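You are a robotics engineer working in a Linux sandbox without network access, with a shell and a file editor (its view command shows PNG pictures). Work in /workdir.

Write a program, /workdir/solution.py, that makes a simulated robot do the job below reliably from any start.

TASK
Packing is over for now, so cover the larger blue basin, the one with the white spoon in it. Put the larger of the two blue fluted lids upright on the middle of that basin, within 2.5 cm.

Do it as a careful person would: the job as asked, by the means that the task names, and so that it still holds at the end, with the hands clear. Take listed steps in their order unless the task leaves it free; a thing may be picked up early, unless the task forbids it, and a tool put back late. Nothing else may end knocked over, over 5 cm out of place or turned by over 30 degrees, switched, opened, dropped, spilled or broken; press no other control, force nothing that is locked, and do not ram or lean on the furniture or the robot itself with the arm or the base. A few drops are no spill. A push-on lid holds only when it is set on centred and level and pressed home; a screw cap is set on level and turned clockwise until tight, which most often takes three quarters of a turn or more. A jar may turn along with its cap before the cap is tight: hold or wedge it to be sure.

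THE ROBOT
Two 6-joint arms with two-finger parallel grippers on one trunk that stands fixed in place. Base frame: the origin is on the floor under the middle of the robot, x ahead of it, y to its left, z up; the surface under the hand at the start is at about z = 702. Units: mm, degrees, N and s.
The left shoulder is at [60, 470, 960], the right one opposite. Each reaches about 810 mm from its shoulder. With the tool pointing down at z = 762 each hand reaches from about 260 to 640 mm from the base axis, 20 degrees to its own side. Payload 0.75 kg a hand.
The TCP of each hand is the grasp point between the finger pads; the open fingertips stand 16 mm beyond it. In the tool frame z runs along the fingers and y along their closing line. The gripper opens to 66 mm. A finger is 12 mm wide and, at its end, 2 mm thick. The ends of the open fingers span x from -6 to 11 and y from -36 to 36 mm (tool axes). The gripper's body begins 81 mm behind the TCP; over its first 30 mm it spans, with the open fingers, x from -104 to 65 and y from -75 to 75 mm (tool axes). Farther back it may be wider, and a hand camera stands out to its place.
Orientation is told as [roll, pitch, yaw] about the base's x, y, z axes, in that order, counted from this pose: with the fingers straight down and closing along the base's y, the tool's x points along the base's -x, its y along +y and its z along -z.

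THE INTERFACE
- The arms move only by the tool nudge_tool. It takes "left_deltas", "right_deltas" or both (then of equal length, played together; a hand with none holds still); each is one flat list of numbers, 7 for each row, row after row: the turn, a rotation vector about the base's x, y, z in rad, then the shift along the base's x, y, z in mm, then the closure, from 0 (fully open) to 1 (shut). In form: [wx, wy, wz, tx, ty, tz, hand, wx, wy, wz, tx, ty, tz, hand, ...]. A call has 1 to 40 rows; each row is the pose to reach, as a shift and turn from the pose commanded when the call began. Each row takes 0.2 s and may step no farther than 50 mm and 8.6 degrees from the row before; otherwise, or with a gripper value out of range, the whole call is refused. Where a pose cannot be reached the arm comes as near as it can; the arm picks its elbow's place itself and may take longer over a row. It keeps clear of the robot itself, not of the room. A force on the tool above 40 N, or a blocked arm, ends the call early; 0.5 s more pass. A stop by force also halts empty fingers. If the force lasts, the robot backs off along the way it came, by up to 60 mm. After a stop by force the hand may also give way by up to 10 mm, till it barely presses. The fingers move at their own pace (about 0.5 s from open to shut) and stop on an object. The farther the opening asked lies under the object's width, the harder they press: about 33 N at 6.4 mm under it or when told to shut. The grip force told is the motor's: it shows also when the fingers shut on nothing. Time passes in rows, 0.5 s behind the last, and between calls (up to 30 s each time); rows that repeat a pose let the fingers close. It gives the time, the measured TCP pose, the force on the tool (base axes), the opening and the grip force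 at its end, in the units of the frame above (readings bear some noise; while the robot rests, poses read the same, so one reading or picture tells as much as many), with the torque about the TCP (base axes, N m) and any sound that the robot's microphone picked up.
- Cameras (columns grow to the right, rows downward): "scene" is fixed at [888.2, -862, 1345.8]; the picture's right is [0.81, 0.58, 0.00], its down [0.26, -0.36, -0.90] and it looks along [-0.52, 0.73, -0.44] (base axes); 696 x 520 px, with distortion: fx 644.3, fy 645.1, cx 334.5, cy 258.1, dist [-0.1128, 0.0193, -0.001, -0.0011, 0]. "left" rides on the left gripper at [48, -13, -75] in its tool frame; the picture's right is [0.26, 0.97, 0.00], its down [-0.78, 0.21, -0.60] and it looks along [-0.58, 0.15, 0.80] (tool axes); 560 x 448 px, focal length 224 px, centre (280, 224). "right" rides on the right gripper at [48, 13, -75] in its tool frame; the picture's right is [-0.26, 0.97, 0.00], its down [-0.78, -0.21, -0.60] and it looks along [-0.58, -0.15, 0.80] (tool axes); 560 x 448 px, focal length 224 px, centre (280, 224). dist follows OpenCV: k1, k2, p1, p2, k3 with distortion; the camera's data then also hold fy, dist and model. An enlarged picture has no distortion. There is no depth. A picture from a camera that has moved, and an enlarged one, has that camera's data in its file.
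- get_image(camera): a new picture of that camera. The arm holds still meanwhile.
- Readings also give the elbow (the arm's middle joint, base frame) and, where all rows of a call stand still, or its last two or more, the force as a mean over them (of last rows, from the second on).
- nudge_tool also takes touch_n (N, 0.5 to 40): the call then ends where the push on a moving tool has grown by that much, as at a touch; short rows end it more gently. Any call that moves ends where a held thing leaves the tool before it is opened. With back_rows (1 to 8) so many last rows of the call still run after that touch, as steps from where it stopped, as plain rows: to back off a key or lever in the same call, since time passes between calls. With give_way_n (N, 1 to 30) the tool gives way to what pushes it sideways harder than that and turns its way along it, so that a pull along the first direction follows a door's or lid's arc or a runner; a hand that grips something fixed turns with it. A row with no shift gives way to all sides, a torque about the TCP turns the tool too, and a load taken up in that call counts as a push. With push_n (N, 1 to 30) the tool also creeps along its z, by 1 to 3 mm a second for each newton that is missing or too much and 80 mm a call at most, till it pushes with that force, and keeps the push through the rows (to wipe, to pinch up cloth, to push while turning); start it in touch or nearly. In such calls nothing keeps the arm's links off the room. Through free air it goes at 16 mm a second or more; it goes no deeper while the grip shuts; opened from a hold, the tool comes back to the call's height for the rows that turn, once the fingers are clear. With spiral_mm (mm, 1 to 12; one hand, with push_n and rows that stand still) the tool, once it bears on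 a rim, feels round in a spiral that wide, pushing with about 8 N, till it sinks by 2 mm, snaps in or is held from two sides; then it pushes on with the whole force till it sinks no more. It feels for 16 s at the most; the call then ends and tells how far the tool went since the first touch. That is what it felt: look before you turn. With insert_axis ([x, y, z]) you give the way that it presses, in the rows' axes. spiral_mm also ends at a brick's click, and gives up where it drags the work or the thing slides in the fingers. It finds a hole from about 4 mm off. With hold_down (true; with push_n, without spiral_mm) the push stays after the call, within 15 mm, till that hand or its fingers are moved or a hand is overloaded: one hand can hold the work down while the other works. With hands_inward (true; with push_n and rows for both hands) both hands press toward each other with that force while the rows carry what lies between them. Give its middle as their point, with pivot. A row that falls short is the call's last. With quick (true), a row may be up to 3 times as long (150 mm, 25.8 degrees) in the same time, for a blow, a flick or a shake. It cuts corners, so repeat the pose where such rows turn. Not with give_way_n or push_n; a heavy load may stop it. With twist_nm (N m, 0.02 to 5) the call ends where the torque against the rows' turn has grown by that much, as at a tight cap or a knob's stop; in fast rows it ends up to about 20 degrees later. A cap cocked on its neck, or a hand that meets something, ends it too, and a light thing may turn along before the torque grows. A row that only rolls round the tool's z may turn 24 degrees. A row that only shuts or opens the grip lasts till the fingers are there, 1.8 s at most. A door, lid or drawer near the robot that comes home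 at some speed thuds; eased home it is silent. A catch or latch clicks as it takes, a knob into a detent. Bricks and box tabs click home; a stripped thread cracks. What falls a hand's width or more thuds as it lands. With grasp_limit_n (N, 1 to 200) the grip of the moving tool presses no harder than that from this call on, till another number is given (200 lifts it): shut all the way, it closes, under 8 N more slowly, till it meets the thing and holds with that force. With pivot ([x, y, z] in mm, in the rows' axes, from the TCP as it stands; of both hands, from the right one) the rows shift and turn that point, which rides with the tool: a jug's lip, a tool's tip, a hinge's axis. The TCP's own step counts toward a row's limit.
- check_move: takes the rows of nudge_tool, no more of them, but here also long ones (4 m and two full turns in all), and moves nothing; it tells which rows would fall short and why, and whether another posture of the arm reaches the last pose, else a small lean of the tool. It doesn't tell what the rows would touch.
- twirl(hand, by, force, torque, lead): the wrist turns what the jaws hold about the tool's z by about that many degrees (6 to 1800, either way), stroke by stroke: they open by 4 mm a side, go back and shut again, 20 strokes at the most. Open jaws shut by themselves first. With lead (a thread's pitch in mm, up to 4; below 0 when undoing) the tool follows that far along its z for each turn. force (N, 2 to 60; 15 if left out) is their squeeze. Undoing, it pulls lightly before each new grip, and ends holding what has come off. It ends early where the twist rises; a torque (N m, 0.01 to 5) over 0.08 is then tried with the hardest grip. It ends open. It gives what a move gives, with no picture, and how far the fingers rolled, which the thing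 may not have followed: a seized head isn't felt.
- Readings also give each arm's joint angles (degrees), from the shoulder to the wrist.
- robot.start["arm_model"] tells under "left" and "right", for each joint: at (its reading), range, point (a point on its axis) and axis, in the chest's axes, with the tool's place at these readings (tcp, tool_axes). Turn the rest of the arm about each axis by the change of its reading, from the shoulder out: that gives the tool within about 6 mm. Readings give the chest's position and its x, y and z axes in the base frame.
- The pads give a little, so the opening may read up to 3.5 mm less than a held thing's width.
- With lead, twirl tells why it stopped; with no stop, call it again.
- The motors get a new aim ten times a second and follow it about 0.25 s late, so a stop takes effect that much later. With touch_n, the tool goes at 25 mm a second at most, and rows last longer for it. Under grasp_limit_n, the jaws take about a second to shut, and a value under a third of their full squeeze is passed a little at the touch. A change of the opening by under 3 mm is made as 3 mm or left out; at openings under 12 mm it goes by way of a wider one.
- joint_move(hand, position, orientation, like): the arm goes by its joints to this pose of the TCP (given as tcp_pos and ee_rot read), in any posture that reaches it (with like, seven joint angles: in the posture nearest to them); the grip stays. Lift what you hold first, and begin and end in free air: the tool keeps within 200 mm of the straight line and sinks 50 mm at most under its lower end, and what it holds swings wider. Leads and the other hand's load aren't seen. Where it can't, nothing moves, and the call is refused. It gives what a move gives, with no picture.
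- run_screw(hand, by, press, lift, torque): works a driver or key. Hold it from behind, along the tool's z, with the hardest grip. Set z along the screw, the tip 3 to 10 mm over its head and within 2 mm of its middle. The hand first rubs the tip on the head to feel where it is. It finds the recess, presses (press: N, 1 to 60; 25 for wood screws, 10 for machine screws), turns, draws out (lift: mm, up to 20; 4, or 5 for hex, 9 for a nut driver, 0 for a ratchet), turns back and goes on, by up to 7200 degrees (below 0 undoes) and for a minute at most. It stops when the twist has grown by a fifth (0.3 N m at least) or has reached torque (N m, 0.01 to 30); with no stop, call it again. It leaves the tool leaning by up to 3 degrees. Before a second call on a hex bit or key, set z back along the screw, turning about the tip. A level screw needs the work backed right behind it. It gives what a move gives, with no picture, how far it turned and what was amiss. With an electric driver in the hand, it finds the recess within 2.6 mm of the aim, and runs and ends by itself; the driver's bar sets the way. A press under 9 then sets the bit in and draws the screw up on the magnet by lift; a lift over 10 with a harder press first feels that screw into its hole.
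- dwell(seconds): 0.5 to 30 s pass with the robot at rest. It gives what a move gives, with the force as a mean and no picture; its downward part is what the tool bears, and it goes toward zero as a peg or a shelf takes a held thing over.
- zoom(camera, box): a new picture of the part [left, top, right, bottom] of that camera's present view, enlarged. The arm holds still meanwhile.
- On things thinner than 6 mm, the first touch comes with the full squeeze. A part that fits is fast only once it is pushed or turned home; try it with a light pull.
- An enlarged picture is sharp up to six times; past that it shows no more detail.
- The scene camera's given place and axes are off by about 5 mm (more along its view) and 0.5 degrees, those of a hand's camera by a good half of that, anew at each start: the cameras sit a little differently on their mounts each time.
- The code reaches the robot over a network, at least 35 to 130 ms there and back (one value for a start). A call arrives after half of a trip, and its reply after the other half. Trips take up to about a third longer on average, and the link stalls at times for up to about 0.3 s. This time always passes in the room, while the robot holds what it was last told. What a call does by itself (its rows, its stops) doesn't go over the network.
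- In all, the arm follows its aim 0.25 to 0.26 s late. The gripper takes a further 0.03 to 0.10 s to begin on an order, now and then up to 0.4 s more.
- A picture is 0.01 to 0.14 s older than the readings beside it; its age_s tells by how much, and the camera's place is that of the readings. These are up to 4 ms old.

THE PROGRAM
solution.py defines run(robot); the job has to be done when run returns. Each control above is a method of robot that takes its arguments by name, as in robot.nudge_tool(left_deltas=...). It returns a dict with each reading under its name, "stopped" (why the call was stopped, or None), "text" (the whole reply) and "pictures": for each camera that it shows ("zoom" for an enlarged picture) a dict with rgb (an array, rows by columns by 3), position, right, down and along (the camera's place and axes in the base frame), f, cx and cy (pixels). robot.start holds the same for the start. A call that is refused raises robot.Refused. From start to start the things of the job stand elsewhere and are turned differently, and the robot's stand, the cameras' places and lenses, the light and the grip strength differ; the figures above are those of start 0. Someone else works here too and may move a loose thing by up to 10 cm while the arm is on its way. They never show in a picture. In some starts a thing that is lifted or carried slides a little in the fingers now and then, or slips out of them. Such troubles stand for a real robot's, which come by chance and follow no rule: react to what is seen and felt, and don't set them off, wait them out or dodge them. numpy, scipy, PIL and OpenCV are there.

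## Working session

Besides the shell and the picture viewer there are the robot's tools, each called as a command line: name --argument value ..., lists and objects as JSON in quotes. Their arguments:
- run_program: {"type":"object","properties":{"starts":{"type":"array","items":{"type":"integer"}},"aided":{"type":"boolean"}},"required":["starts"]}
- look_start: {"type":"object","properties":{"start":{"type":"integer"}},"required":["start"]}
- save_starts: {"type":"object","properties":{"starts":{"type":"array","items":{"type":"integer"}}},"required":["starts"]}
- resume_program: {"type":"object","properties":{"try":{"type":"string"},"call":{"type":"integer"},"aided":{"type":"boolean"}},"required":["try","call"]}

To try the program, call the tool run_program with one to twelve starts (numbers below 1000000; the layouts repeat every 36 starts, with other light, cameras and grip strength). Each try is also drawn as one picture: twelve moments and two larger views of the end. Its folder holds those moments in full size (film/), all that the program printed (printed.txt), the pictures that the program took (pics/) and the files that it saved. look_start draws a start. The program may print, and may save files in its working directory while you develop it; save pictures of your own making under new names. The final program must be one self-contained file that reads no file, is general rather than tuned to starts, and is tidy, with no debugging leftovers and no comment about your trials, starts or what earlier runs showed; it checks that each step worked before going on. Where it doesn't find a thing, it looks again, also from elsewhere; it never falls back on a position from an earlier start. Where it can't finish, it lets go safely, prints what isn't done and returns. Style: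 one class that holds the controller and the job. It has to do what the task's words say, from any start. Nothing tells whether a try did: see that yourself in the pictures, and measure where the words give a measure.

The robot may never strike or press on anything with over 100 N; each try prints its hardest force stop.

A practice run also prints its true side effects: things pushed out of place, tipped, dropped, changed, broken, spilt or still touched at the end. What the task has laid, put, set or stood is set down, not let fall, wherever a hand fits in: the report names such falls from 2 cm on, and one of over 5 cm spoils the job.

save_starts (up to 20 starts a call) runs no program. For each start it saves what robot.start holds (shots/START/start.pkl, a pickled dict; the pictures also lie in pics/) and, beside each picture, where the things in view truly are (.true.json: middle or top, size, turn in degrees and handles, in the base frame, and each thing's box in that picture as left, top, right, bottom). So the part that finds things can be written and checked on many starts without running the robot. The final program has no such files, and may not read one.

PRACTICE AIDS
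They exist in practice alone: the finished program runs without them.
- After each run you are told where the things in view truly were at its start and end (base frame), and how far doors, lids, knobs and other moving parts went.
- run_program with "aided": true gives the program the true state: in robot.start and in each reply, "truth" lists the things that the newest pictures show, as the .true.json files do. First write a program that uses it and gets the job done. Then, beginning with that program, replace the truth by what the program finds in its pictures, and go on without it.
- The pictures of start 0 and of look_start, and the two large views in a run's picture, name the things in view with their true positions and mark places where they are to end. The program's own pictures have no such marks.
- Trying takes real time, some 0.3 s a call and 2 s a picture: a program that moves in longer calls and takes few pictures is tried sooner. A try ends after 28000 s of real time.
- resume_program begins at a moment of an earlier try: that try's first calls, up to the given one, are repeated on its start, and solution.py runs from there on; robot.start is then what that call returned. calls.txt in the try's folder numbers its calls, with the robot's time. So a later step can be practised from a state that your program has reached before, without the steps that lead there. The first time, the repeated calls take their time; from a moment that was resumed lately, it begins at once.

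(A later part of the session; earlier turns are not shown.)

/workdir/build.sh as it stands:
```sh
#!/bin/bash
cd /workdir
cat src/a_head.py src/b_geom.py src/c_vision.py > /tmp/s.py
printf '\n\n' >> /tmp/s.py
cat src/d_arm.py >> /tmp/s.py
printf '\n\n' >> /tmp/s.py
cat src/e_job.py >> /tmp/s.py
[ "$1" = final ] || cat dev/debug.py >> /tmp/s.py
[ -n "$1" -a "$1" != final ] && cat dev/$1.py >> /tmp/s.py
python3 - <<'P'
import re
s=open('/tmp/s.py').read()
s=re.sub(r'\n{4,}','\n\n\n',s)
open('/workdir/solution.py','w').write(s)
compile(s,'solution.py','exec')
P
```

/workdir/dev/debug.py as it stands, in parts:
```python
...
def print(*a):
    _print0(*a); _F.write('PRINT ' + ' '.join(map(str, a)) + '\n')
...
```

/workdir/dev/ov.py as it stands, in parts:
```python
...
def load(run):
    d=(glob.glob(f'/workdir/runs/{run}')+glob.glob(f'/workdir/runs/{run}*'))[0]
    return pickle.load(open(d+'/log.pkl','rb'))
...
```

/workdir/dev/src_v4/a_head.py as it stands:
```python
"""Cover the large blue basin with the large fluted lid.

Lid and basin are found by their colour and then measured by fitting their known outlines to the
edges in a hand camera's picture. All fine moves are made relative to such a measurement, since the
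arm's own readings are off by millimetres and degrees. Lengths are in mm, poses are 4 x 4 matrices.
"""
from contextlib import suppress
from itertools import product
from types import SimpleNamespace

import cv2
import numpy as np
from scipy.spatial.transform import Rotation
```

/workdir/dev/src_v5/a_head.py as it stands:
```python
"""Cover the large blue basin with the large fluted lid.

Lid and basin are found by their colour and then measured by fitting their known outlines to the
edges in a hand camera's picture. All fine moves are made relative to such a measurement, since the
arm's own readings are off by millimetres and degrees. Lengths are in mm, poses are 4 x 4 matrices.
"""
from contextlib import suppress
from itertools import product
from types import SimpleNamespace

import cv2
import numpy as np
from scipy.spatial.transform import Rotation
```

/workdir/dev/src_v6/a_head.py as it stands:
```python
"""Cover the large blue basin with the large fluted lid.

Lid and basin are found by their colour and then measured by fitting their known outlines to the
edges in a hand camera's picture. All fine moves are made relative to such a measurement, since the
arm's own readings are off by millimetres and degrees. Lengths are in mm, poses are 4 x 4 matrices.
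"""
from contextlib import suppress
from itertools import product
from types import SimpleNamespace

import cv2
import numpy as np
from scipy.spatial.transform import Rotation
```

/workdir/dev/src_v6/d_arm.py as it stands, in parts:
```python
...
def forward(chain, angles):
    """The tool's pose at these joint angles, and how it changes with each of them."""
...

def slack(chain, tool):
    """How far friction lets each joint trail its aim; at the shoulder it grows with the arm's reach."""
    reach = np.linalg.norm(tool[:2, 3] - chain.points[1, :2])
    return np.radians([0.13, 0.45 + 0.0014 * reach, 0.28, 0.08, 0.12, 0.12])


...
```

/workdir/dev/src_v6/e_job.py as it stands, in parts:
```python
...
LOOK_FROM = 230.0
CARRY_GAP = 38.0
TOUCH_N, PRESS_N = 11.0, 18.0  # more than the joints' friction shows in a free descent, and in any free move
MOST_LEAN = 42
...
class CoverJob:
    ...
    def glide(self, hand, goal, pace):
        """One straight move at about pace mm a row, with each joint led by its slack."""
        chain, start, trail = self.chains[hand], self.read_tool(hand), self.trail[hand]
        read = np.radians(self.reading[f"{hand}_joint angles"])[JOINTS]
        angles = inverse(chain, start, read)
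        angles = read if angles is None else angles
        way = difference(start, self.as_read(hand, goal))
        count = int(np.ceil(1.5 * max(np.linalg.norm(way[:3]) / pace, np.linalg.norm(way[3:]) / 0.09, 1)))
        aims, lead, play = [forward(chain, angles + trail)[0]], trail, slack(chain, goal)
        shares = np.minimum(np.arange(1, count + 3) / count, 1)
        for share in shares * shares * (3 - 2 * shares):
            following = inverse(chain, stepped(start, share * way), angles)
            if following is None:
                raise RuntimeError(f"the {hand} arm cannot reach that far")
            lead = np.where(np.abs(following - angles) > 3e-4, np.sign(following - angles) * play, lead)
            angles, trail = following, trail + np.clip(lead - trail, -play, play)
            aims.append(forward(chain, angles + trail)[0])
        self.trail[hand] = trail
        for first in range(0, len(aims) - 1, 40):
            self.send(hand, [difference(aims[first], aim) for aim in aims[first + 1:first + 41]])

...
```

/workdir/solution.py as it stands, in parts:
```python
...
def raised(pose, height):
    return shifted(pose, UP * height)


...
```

```bash
cd /workdir; python3 - <<'P'
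import glob,pickle,numpy as np
R=[]
for f in sorted(glob.glob('runs/*/log.pkl')):
    if int(f.split('/')[1][:3])<9: continue
    for e in pickle.load(open(f,'rb')):
        if e[0]!='glide' or len(e)<7: continue
        _,hand,t0,tr,goal,t1,cl=e
        sh=np.array([60,470 if hand=='left' else -470])
        if np.linalg.norm(t1[:3,3]-goal[:3,3])>30 or np.linalg.norm(goal[:2,3]-t0[:2,3])<100: continue
        r0,r1=(np.linalg.norm(t[:2,3]-sh) for t in (t0,goal))
        R.append((cl>.9 and goal[2,3]>855,r1-r0,(r1**2-r0**2)/1000,t1[2,3]-goal[2,3],(r1**3-r0**3)/1e6))
R=np.array(R,float)
for name,m in (('carry over basin',R[:,0]>0),('all long',R[:,0]>=0)):
    for col in (1,2,4):
        x,y=R[m,col],R[m,3]; k=x@y/(x@x); print(name,m.sum(),col,'k %.4f'%k,'before',np.percentile(y,[0,5,95,100]).round(1),'after',np.percentile(y-k*x,[0,5,50,95,100]).round(1))
P
```

```text
carry over basin 63 1 k -0.0610 before [-17.  -13.9  13.9  14.5] after [-6.3 -3.2  1.   3.5  5.5]
carry over basin 63 2 k -0.0616 before [-17.  -13.9  13.9  14.5] after [-4.6 -2.3  1.   2.8  3.9]
carry over basin 63 4 k -0.0787 before [-17.  -13.9  13.9  14.5] after [-3.8 -2.9  0.5  2.8  3.9]
all long 902 1 k -0.0490 before [-18.2 -12.8  13.1  20.8] after [-10.2  -4.1  -0.4   2.7   6.2]
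all long 902 2 k -0.0598 before [-18.2 -12.8  13.1  20.8] after [-10.2  -4.1  -0.4   2.7   5. ]
all long 902 4 k -0.0915 before [-18.2 -12.8  13.1  20.8] after [-9.8 -4.8 -0.4  3.3  5.5]
```

```bash
cd /workdir; python3 - <<'P'
def rep(a,b):
    global s
    assert s.count(a)==1,(s.count(a),a)
    s=s.replace(a,b)
s=open('src/d_arm.py').read()
rep('''def slack(chain, tool):
    """How far friction lets each joint trail its aim; at the shoulder it grows with the arm's reach."""
    reach = np.linalg.norm(tool[:2, 3] - chain.points[1, :2])
    return np.radians([0.13, 0.45 + 0.0014 * reach, 0.28, 0.08, 0.12, 0.12])
''','''def reach_of(chain, tool):
    return np.linalg.norm(tool[:2, 3] - chain.points[1, :2])


def slack(chain, tool):
    """How far friction lets each joint trail its aim; at the shoulder it grows with the arm's reach."""
    return np.radians([0.13, 0.45 + 0.0014 * reach_of(chain, tool), 0.28, 0.08, 0.12, 0.12])


def aim_for(chain, angles):
    """The pose to command for these joint angles: the farther the soft arm reaches, the more it sags."""
    tool = forward(chain, angles)[0]
    return raised(tool, 6e-5 * reach_of(chain, tool) ** 2)
''')
open('src/d_arm.py','w').write(s)
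s=open('src/e_job.py').read()
rep('[forward(chain, angles + trail)[0]], trail','[aim_for(chain, angles + trail)], trail')
rep('aims.append(forward(chain, angles + trail)[0])','aims.append(aim_for(chain, angles + trail))')
rep('CARRY_GAP = 38.0\n','CARRY_GAP = 32.0  # under the carried lid: clear of the rim and the spoon, yet no long way to fall\n')
open('src/e_job.py','w').write(s)
P
./build.sh final; diff dev/final_v6.py solution.py | grep -c '^[<>]'; awk 'length>120' solution.py; ./build.sh
```

```text
19
```

run_program --starts '[990029,990013,990016]' --aided true

```text
start 990029: the program ran to its end; ended at 105 s after 56 calls; force stops 0; side effects: none; picture: runs/029_start990029/film.png
truly, at the start (base frame, mm): large fluted lid middle [366.0, 276.0, 726.0], turned -90.0 degrees; large serving basin middle [390.0, -59.0, 743.0], turned -90.0 degrees; serving spoon middle [363.0, -68.0, 747.0], turned 39.0 degrees; broken biscuit middle [338.0, -27.0, 709.0], turned -92.0 degrees; icing crumb middle [335.0, -54.0, 707.0], turned -92.0 degrees; icing crumb middle [320.0, -30.0, 707.0], turned -92.0 degrees; icing crumb middle [342.0, -9.0, 708.0], turned -93.0 degrees; icing crumb middle [326.0, -9.0, 708.0], turned -92.0 degrees; ring biscuit middle [466.0, -65.0, 711.0], turned -92.0 degrees; ring biscuit middle [467.0, -26.0, 712.0], turned -92.0 degrees; crumpled film bag middle [633.0, 267.0, 710.0], its own corners [[592.0, 213.0, 710.0], [661.0, 206.0, 711.0], [673.0, 316.0, 709.0], [603.0, 323.0, 709.0]], 100% lying open; taped biscuit carton middle [706.0, -39.0, 822.0], turned -88.0 degrees
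truly, at the end (base frame, mm): large fluted lid middle [386.0, -53.0, 811.0], turned -89.0 degrees; large serving basin middle [390.0, -59.0, 743.0], turned -90.0 degrees; taped biscuit carton middle [706.0, -39.0, 822.0], turned -88.0 degrees; four-ring packet middle [553.0, 627.0, 714.0], turned -97.0 degrees
Done: the large lid lies on the middle of the large basin.

start 990013: the program ran to its end; ended at 172 s after 106 calls; force stops 0; side effects: none; picture: runs/029_start990013/film.png
truly, at the start (base frame, mm): large fluted lid middle [373.0, 171.0, 726.0], turned -90.0 degrees; large serving basin middle [408.0, -120.0, 743.0], turned -90.0 degrees; serving spoon middle [381.0, -129.0, 747.0], turned 39.0 degrees; broken biscuit middle [356.0, -88.0, 709.0], turned -92.0 degrees; icing crumb middle [353.0, -115.0, 707.0], turned -92.0 degrees; icing crumb middle [344.0, -70.0, 708.0], turned -92.0 degrees; icing crumb middle [360.0, -70.0, 708.0], turned -93.0 degrees; ring biscuit middle [484.0, -126.0, 711.0], turned -92.0 degrees; ring biscuit middle [485.0, -87.0, 712.0], turned -92.0 degrees; crumpled film bag middle [683.0, 267.0, 710.0], its own corners [[642.0, 213.0, 710.0], [711.0, 206.0, 711.0], [723.0, 316.0, 709.0], [653.0, 323.0, 709.0]], 100% lying open
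truly, at the end (base frame, mm): large fluted lid middle [406.0, -121.0, 807.0], turned -91.0 degrees; large serving basin middle [408.0, -120.0, 743.0], turned -90.0 degrees; serving spoon middle [381.0, -129.0, 747.0], turned 39.0 degrees; taped biscuit carton middle [756.0, -39.0, 822.0], turned -88.0 degrees
Done: the large lid lies on the middle of the large basin.

start 990016: the program ran to its end; ended at 101 s after 53 calls; force stops 0; side effects: none; picture: runs/029_start990016/film.png
truly, at the start (base frame, mm): large fluted lid middle [434.0, 368.0, 726.0], turned -90.0 degrees; large serving basin middle [440.0, -5.0, 743.0], turned -90.0 degrees; icing crumb middle [385.0, 0.0, 707.0], turned -92.0 degrees; broken biscuit middle [388.0, 27.0, 709.0], turned -92.0 degrees; icing crumb middle [376.0, 45.0, 708.0], turned -92.0 degrees; serving spoon middle [413.0, -14.0, 747.0], turned 39.0 degrees; icing crumb middle [392.0, 45.0, 708.0], turned -93.0 degrees; ring biscuit middle [516.0, -11.0, 711.0], turned -92.0 degrees; ring biscuit middle [517.0, 28.0, 712.0], turned -92.0 degrees
truly, at the end (base frame, mm): large fluted lid middle [445.0, -3.0, 810.0], turned -90.0 degrees; large serving basin middle [440.0, -5.0, 743.0], turned -90.0 degrees; serving spoon middle [413.0, -14.0, 747.0], turned 39.0 degrees; taped biscuit carton middle [756.0, -39.0, 822.0], turned -88.0 degrees
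Done: the large lid lies on the middle of the large basin.
```

```bash
cd /workdir && ./build.sh final && grep -c -E '_LOG|truth|open\(|pickle' solution.py; awk 'length>120' solution.py | wc -l; cp solution.py dev/final_v7.py; rm -rf dev/src_v7; cp -r src dev/src_v7; wc -l solution.py; diff dev/final_v6.py solution.py; ls
```

```text
0
0
1168 solution.py
618a619,622
> def reach_of(chain, tool):
>     return np.linalg.norm(tool[:2, 3] - chain.points[1, :2])
> 
> 
621,622c625,631
<     reach = np.linalg.norm(tool[:2, 3] - chain.points[1, :2])
<     return np.radians([0.13, 0.45 + 0.0014 * reach, 0.28, 0.08, 0.12, 0.12])
---
>     return np.radians([0.13, 0.45 + 0.0014 * reach_of(chain, tool), 0.28, 0.08, 0.12, 0.12])
> 
> 
> def aim_for(chain, angles):
>     """The pose to command for these joint angles: the farther the soft arm reaches, the more it sags."""
>     tool = forward(chain, angles)[0]
>     return raised(tool, 6e-5 * reach_of(chain, tool) ** 2)
672c681
< CARRY_GAP = 38.0
---
> CARRY_GAP = 32.0  # under the carried lid: clear of the rim and the spoon, yet no long way to fall
745c754
<         aims, lead, play = [forward(chain, angles + trail)[0]], trail, slack(chain, goal)
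---
>         aims, lead, play = [aim_for(chain, angles + trail)], trail, slack(chain, goal)
753c762
<             aims.append(forward(chain, angles + trail)[0])
---
>             aims.append(aim_for(chain, angles + trail))
build.sh
dev
pics
runs
shots
solution.py
src
start0
```

```bash
cd /workdir && cat solution.py | sed -n 1,420p
```

```text
"""Cover the large blue basin with the large fluted lid.

Lid and basin are found by their colour and then measured by fitting their known outlines to the
edges in a hand camera's picture. All fine moves are made relative to such a measurement, since the
arm's own readings are off by millimetres and degrees. Lengths are in mm, poses are 4 x 4 matrices.
"""
from contextlib import suppress
from itertools import product
from types import SimpleNamespace

import cv2
import numpy as np
from scipy.spatial.transform import Rotation

TABLE_Z = 702.0
UP = np.array([0.0, 0.0, 1.0])

# ---------------------------------------------------------------------------------------- poses


def frame(position=(0, 0, 0), rotation=None):
    pose = np.eye(4)
    pose[:3, 3] = position
    if rotation is not None:
        pose[:3, :3] = rotation
    return pose


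def turn(vector):
    return Rotation.from_rotvec(np.array(vector, float)).as_matrix()


def turn_between(start, end):
    """The rotation vector that takes one pose's axes to another's."""
    return Rotation.from_matrix(end[:3, :3] @ start[:3, :3].T).as_rotvec()


def difference(start, end):
    """The shift and the turn that take one pose to another, as six numbers."""
    return np.r_[end[:3, 3] - start[:3, 3], turn_between(start, end)]


def stepped(pose, step):
    return frame(pose[:3, 3] + step[:3], turn(step[3:]) @ pose[:3, :3])


def about(pivot, rotation):
    return frame(pivot - rotation @ pivot, rotation)


def level_pose(x, y, z, yaw):
    return frame((x, y, z), turn(UP * yaw))


def shifted(pose, shift):
    return frame(shift) @ pose


def raised(pose, height):
    return shifted(pose, UP * height)


def aligned(pose, yaw):
    """Of a thing's two like poses, half a turn apart, the one nearer to this yaw."""
    return pose if np.cos(yaw_of(pose) - yaw) >= 0 else pose @ level_pose(0, 0, 0, np.pi)


def distance_between(one, other):
    """How far apart two poses are, seen from above."""
    return np.linalg.norm(one[:2, 3] - other[:2, 3])


def place(pose, points):
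    return points @ pose[:3, :3].T + pose[:3, 3]


def yaw_of(pose):
    return np.arctan2(pose[1, 0], pose[0, 0])


def tilt_of(pose):
    return np.degrees(np.arccos(np.clip(pose[2, 2], -1, 1)))


def leaning(pose):
    return tilt_of(pose) > 18


def on_table(pose):
    return not leaning(pose) and abs(pose[2, 3] - TABLE_Z) < 35


def on_rim(pose):
    return not (leaning(pose) or on_table(pose))


def flattened(pose):
    return level_pose(*pose[:3, 3], yaw_of(pose))


def unit(vectors):
    return vectors / np.maximum(np.linalg.norm(vectors, axis=-1, keepdims=True), 1e-9)


# --------------------------------------------------------------------------------------- shapes
# A thing's frame has its origin under the middle of its foot and x along its length.

LID_HALF = (116.0, 78.0)
FLANGE_Z = 3.5
DOME_HALF = (109.5, 71.0)
DOME = [(1.0, 3.5), (0.97, 11), (0.9, 20), (0.8, 27.5), (0.7, 31.5), (0.55, 34.5)]  # scale, height
GROOVES = [[(27, 4.5, 32), (49, 9.5, 32), (70, 14.8, 29.5), (81, 16.8, 27), (97, 20.1, 18)],
           [(22, 14.3, 32), (45, 29.4, 32.3), (66, 41, 29.3), (76.6, 46.7, 26.3), (91.4, 56.5, 18)],
           [(10.5, 24, 32), (17.7, 37.6, 31.5), (24.2, 51.2, 27), (28.5, 59, 21)]]
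KNOB_TOP = 48.0
KNOB_WIDTH = 23.0  # across the flats of the hexagon, two of which face the lid's long sides
RIM_Z = 83.0
SEAT_Z = 80.0  # of the lid's foot when it lies on the basin
RIM_QUARTER = [(144.6, 0), (146.3, 10.2), (146.0, 19.2), (144.7, 26.8), (142.6, 34.2), (142.4, 44.9),
               (141.3, 51.4), (140.0, 56.6), (137.8, 61.4), (128.4, 74.1), (123.8, 82.0), (120.3, 85.8),
               (115.0, 89.8), (108.5, 92.7), (102.3, 93.8), (90.7, 93.9), (79.0, 93.0), (61.1, 94.1),
               (48.2, 94.5), (35.2, 94.1), (24.1, 93.2), (7.4, 94.4), (0, 94.4)]
RIM_HALF = (146.3, 94.5)
RECESS_HALF = (116.1, 78.4)
BASIN_FOOT_HALF = (92.0, 60.0)


def rounded_quarter(half, radius):
    angles = np.linspace(0, np.pi / 2, 10)
    arc = np.array(half) - radius + radius * np.c_[np.cos(angles), np.sin(angles)]
    return np.vstack([(half[0], 0), arc, (0, half[1])])


def along(line, count):
    """Evenly spaced points on a polyline, and its direction at each."""
    line = np.array(line, float)
    run = np.r_[0, np.cumsum(np.linalg.norm(np.diff(line, axis=0), axis=1))]
    stations = (np.arange(count) + 0.5) / count * run[-1]

    def at(distance):
        return np.stack([np.interp(distance, run, column) for column in line.T], 1)

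    return at(stations), unit(at(stations + 1) - at(stations - 1))


def ring(quarter, z, count):
    """Points and anticlockwise directions of a level outline given by its first quadrant."""
    q = np.array(quarter, float)
    loop = np.vstack([q, q[-2::-1] * (-1, 1), -q[1:], q[-2::-1] * (1, -1)])
    return along(np.c_[loop, np.full(len(loop), z)], count)


def hexagon(width, z, count):
    angles = np.radians(np.arange(7) * 60)
    return along(np.c_[width / 3 ** 0.5 * np.c_[np.cos(angles), np.sin(angles)], np.full(7, z)], count)


def make_shape(name, outline, thickness, creases, body, face):
    """The outline is the thing's outer edge and creases are the fainter edges within it.

    The points of body span its bulk, those of face lie on its well lit upper side.
    """
    points, directions = (np.vstack(column) for column in zip(outline, *creases))
    return SimpleNamespace(name=name, points=points, directions=directions, thickness=thickness,
                           outer=np.arange(len(points)) < len(outline[0]), body=np.vstack(body), face=np.vstack(face))


def lid_shape(outline_points):
    flange, dome = rounded_quarter(LID_HALF, 18.5), rounded_quarter(DOME_HALF, 20)
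    grooves = [along(np.array(line) * (sx, sy, 1), 6) for line in GROOVES for sx in (1, -1) for sy in (1, -1)]
    creases = grooves + [hexagon(KNOB_WIDTH + 1.5, KNOB_TOP - 0.5, 18)]
    body = [ring(flange, 0, 20)[0]] + [ring(dome * scale, z, 12)[0] for scale, z in DOME[2::2]]
    face = [ring(dome * scale, z, 16)[0] for scale, z in (DOME[1], DOME[-1])]
    return make_shape("lid", ring(flange, FLANGE_Z, outline_points), FLANGE_Z, creases, body, face)


def basin_shape():
    recess = ring(rounded_quarter(RECESS_HALF, 19), RIM_Z, 100)
    body = [ring(RIM_QUARTER, RIM_Z, 24)[0], ring(rounded_quarter(BASIN_FOOT_HALF, 20), 0, 16)[0]]
    face = [ring(rounded_quarter((131, 87), 35), RIM_Z, 32)[0]]
    return make_shape("basin", ring(RIM_QUARTER, RIM_Z, 200), 4.0, [recess], body, face)


LID, BASIN = lid_shape(180), basin_shape()
FLUTES = lid_shape(0)  # the lid by its knob and grooves alone, for where the basin's edges crowd its outline
LID_EDGE = LID.points[LID.outer][::5] * (1, 1, 0)


def box_distance(points, half, radius):
    """Signed level distance of points from a rounded rectangle about the origin."""
    beyond = np.abs(points[..., :2]) - half + radius
    return np.linalg.norm(np.maximum(beyond, 0), axis=-1) + np.minimum(beyond.max(-1), 0) - radius


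def beside_basin(basin, points):
    """How far outside the basin's rim the points are, seen from above."""
    return box_distance(place(np.linalg.inv(basin), points), RIM_HALF, 42)


def behind_lid(lid, points, eye, rise=0.0):
    """Which of the points do those parts of a lid hide, or nearly hide, that rise so far above them?"""
    inverse = np.linalg.inv(lid)
    points, eye = place(inverse, points), place(inverse, eye)
    slices = [(LID_HALF, 18.5, 0.0), (LID_HALF, 18.5, FLANGE_Z), ((11, 11), 11, 40), ((11, 11), 11, KNOB_TOP)]
    slices += [(np.array(DOME_HALF) * scale, 20 * scale, z) for scale, z in DOME[1:]]
    hidden = np.zeros(len(points), bool)
    for half, radius, z in slices:
        crossing = points + ((z - points[:, 2]) / (eye[2] - points[:, 2]))[:, None] * (eye - points)
        hidden |= (z > points[:, 2] + rise) & (box_distance(crossing, half, radius) < 2.5)
    return hidden


# --------------------------------------------------------------------------------------- vision

# Where the fingers show in the left hand's camera, with a margin; the right one's is mirrored.
FINGERS_OPEN = [[(0, 148), (222, 143), (222, 186), (128, 385), (70, 448), (0, 448)],
                [(349, 180), (336, 208), (368, 400), (392, 448), (560, 448), (560, 268), (490, 252)]]
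FINGERS_SHUT = [[(0, 448), (0, 260), (40, 180), (80, 160), (268, 152), (310, 168), (420, 195), (500, 225),
                 (560, 330), (560, 448)]]
FLAT_DOUBT = (10, 0.4, 0.4, 5)  # for fits that keep a guess's height and tilt
LIKE_ENOUGH, FLUTES_LIKE_ENOUGH, VERY_LIKE = 1.5, 0.6, 1.9  # see likeness


def finger_outlines(hand, opening):
    polygons = FINGERS_OPEN if opening > 55 else FINGERS_SHUT
    return [[(x if hand == "left" else 559 - x, y) for x, y in polygon] for polygon in polygons]


def ramp(values, low, high):
    return np.clip((values - low) / (high - low), 0, 1)


def colour_masks(rgb):
    """How blue each pixel is, and how much it looks like the light plastic rather than the deep blue cloth."""
    red, green, blue = rgb.transpose(2, 0, 1)
    lightness = green / (blue + 1)
    bluish = ramp((blue - red) / (blue + 10), 0.22, 0.38) * ramp(blue, 30, 50) * ramp(-lightness, -0.97, -0.9)
    bluish = np.maximum(bluish, ramp(blue, 240, 250) * ramp(blue - red, 20, 45))  # overexposed, it turns pale cyan
    return bluish, bluish * ramp(lightness, 0.53, 0.61)


def fine_lines(rgb):
    """Thin lines and edges as two channels: cosine and sine of twice their normal's angle, times 0 to 1."""
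    shade = np.log(cv2.GaussianBlur(rgb[..., 1], (0, 0), 0.9) + 30)
    xx, yy, xy = (cv2.Sobel(shade, cv2.CV_32F, dx, dy, scale=0.25) for dx, dy in ((2, 0), (0, 2), (1, 1)))
    bend = np.dstack([xx - yy, 2 * xy]) * np.sign(xx + yy)[..., None]
    return unit(bend) * ramp(np.linalg.norm(bend, axis=2, keepdims=True), 0.002, 0.008)


def doubled(directions):
    x, y = directions[..., 0], directions[..., 1]
    return np.stack([x * x - y * y, 2 * x * y], -1)


def make_view(picture, covered=()):
    """A picture made ready for measuring; covered lists polygons in which nothing can be seen."""
    lens = np.array([[picture["f"], 0, picture["cx"] - 0.5],
                     [0, picture.get("fy", picture["f"]), picture["cy"] - 0.5], [0, 0, 1]])
    rgb = np.ascontiguousarray(picture["rgb"], np.float32)
    if picture.get("dist") is not None:
        rgb = cv2.undistort(rgb, lens, np.array(picture["dist"], float))
    rgb = cv2.GaussianBlur(rgb, (0, 0), 0.7)
    clear = np.ones(rgb.shape[:2], np.float32)
    for polygon in covered:
        cv2.fillPoly(clear, [np.array(polygon, np.int32)], 0)
    axes = Rotation.from_matrix(np.array([picture["right"], picture["down"], picture["along"]]).T).as_matrix()
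    blue, plastic = colour_masks(rgb)
    lines = fine_lines(rgb) * clear[..., None]
    soft_lines = cv2.GaussianBlur(lines * cv2.dilate(plastic, np.ones((5, 5)))[..., None], (0, 0), 2)
    return SimpleNamespace(pose=frame(picture["position"], axes), lens=lens, rgb=rgb, clear=clear,
                           blue=blue, plastic=plastic, lines=lines, soft_lines=soft_lines)


def project(view, points):
    seen = (points - view.pose[:3, 3]) @ view.pose[:3, :3] @ view.lens.T
    return seen[..., :2] / np.maximum(seen[..., 2:], 1)


def sample(image, pixels, outside=0.0):
    """The image's values at an array of pixel places."""
    flat = np.clip(pixels, -99, 9999).astype(np.float32).reshape(-1, 2)
    padded = np.resize(flat, (-(-len(flat) // 256) or 1, 256, 2))
    values = cv2.remap(image, padded, None, cv2.INTER_LINEAR, borderValue=outside)
    return values.reshape((-1,) + image.shape[2:])[:len(flat)].reshape(pixels.shape[:-1] + image.shape[2:])


def frames(positions, rotations):
    poses = np.tile(np.eye(4), (len(positions), 1, 1))
    poses[:, :3, :3], poses[:, :3, 3] = rotations, positions
    return poses


def pose_grid(xs, ys, z, yaws):
    x, y, yaw = (axis.ravel() for axis in np.meshgrid(xs, ys, yaws))
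    return frames(np.c_[x, y, np.full(len(x), z)], turn(yaw[:, None] * UP))


def place_all(poses, points):
    return points @ poses[:, :3, :3].transpose(0, 2, 1) + poses[:, None, :3, 3]


def silhouette_scores(view, shape, poses, filling, plastic):
    """How well the shape fills a blue patch of the picture, for each pose (0 to 1)."""
    angles = np.linspace(0, 2 * np.pi, 24, endpoint=False)
    rays = np.c_[np.cos(angles), np.sin(angles)].astype(np.float32)
    pixels = project(view, place_all(poses, shape.body)).astype(np.float32)
    middle = (pixels.max(1, keepdims=True) + pixels.min(1, keepdims=True)) / 2
    extent = ((pixels - middle) @ rays.T).max(1)
    border = (extent[:, None] / np.maximum(rays @ rays.T, 1e-3)).min(2)[..., None] * rays
    edge, beyond = sample(filling, middle + 0.88 * border, 0.5), sample(plastic, middle + 1.12 * border, 0.5)
    face = sample(plastic, project(view, place_all(poses, shape.face)), 0.5)
    return (edge * (1 - beyond)).mean(1) * face.mean(1)


def search_table(view, shape, area, other=None, count=2):
    """The likeliest level poses of the shape on the table, as (score, pose), the best first.

    area is (x from, x to, y from, y to); other is (shape, pose) of a thing to be disregarded.
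    """
    red, _, blue = view.rgb.transpose(2, 0, 1)
    known = view.clear * ~((red > 80) & (blue < 0.6 * red))  # cardboard may stand in the way
    if other is not None:
        hull = cv2.convexHull(project(view, place(other[1], other[0].body)).clip(-9999, 9999).astype(np.int32))
        cv2.fillConvexPoly(known, hull, 0)
    plastic, filling = (cv2.blur(mask * known + 0.5 * (1 - known), (5, 5))
                        for mask in (view.plastic, view.plastic if shape is LID else view.blue))
    poses = pose_grid(np.arange(area[0], area[1], 14), np.arange(area[2], area[3], 14), TABLE_Z,
                      np.radians(np.arange(-90, 90, 12)))
    spots = sample(plastic, project(view, place_all(poses, shape.face[::4])), 0.5)
    poses = poses[(spots.mean(1) > 0.55)]
    scores = silhouette_scores(view, shape, poses, filling, plastic) if len(poses) else np.zeros(0)
    found = []
    while len(found) < count and scores.any():
        best = poses[scores.argmax()]
        steps = np.arange(-12, 13, 3)
        near = pose_grid(best[0, 3] + steps, best[1, 3] + steps, TABLE_Z, yaw_of(best) + np.radians(steps))
        finer = silhouette_scores(view, shape, near, filling, plastic)
        found.append((finer.max(), near[finer.argmax()]))
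        scores[np.linalg.norm(poses[:, :2, 3] - best[:2, 3], axis=1) < 100] = 0
    return sorted(found, key=lambda entry: -entry[0])


def image_normals(view, points, directions):
    pixels = project(view, points)
    way = unit(project(view, points + directions) - pixels)
    return pixels, np.stack([-way[..., 1], way[..., 0]], -1)


def visible_edges(view, shape, pose, lid=None):
    """The shape's edge points that the view should show, with their directions and kind."""
    eye = view.pose[:3, 3]
    points, directions = place(pose, shape.points), shape.directions @ pose[:3, :3].T
    facing = ((eye - points) * np.cross(directions, pose[:3, 2])).sum(1) > 0
    points = points - np.outer(facing & shape.outer, shape.thickness * pose[:3, 2])
    shown = sample(view.clear, project(view, points)) > 0.99
    if shape is not BASIN:
        shown &= ~behind_lid(pose, points, eye, rise=7) | (facing & shape.outer)
    elif lid is not None:
        shown &= ~behind_lid(lid, points, eye)
    return points[shown], directions[shown], shape.outer[shown]


def strongest_steps(strength, offsets):
    """Offset and height of each row's peak, between samples."""
    index = strength[:, 1:-1].argmax(1) + 1
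    before, peak, after = (strength[np.arange(len(index)), index + step] for step in (-1, 0, 1))
    between = 0.5 * (after - before) / np.maximum(2 * peak - before - after, 1e-6)
    return offsets[index] + np.clip(between, -1, 1) * (offsets[1] - offsets[0]), peak


def find_edges(view, pixels, normals, outer, reach):
    """How far along each normal the picture's edge lies, and a weight for how distinct it is.

    The outline shows as a step in colour, a crease as a dark line. Against more of the same plastic an
    outline is easily taken for another edge, so it counts less there.
    """
    offsets = np.arange(-reach - 3, reach + 3.1, 0.5)
    lines = pixels[:, None] + offsets[:, None] * normals[:, None]
    side = normals[:, None, ::-1] * (1, -1)
    colour = sum(sample(view.rgb, lines + step * side) for step in (-1, 0, 1)) / 3
    blue, clear = sample(view.blue, lines), sample(view.clear, lines) > 0.99
    step = np.linalg.norm(colour[:, 7:-3] - colour[:, 3:-7], axis=2)
    valley = 2 * (colour[:, 8:-2] + colour[:, 2:-8] - 2 * colour[:, 5:-5])[..., 1]
    strength = np.where(outer[:, None], step, np.maximum(valley, 0)) * clear[:, :-10] * clear[:, 10:]
    inside, outside = blue[:, :-10], blue[:, 10:]
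    fitting = np.where(outer[:, None], inside * (1 - 0.6 * outside), np.maximum(inside, outside))
    offsets = offsets[5:-5]
    rough, _ = strongest_steps(strength * fitting * np.exp(-0.3 * (offsets / reach) ** 2), offsets)
    offset, height = strongest_steps(strength * (np.abs(offsets - rough[:, None]) < 1.6), offsets)
    suits = fitting[np.arange(len(rough)), np.abs(offsets - rough[:, None]).argmin(1)] > 0.2
    alike = sample(view.plastic, pixels + (offset[:, None] + 3) * normals)
    return offset, suits * np.where(outer, ramp(height, 6, 50) * (1 - 0.7 * alike), 0.6 * ramp(height, 3, 20))


def fit_edges(view, shape, guess, reach=24, doubt=(30, 30, 6, 6), lid=None):
    """Refine a pose until the shape's edges lie on the picture's.

    reach is how far off the edges may be (pixels), doubt how far off the guess may be (mm aside, mm in
    height, degrees of tilt and of yaw), lid the pose of a lid in the way. The result tells the share and
    count of the outline's points that agree, the share of the creases' (inner), how well all of them run
    along the picture's lines, and the spread in mm.
    """
    pose = guess.copy()
    prior = np.diag(np.r_[doubt[:2], np.radians(doubt[2:])][[0, 0, 1, 2, 2, 3]] ** -2.0)
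    result = SimpleNamespace(pose=pose, share=0.0, count=0, inner=0.0, lines=0.0, spread=np.inf)
    for width in np.maximum(reach * 0.65 ** np.arange(9), 2).round():
        points, directions, outer = visible_edges(view, shape, pose, lid)
        if len(points) < 20:
            return result
        pixels, normals = image_normals(view, points, directions)
        offset, weight = find_edges(view, pixels, normals, outer, width)
        weight *= outer | (width <= 3) | (shape is FLUTES)
        targets, local = pixels + offset[:, None] * normals, place(np.linalg.inv(pose), points)
        for tolerance in np.maximum(width * np.array([0.6, 0.3, 0.15]), 0.6):
            points = place(pose, local)
            pixels = project(view, points)
            error = ((targets - pixels) * normals).sum(1)
            slope = np.stack([((project(view, points + 0.01 * axis) - pixels) * normals).sum(1) * 100
                              for axis in np.eye(3)], 1)
            jacobian = np.hstack([slope, np.cross(points - pose[:3, 3], slope)])
```

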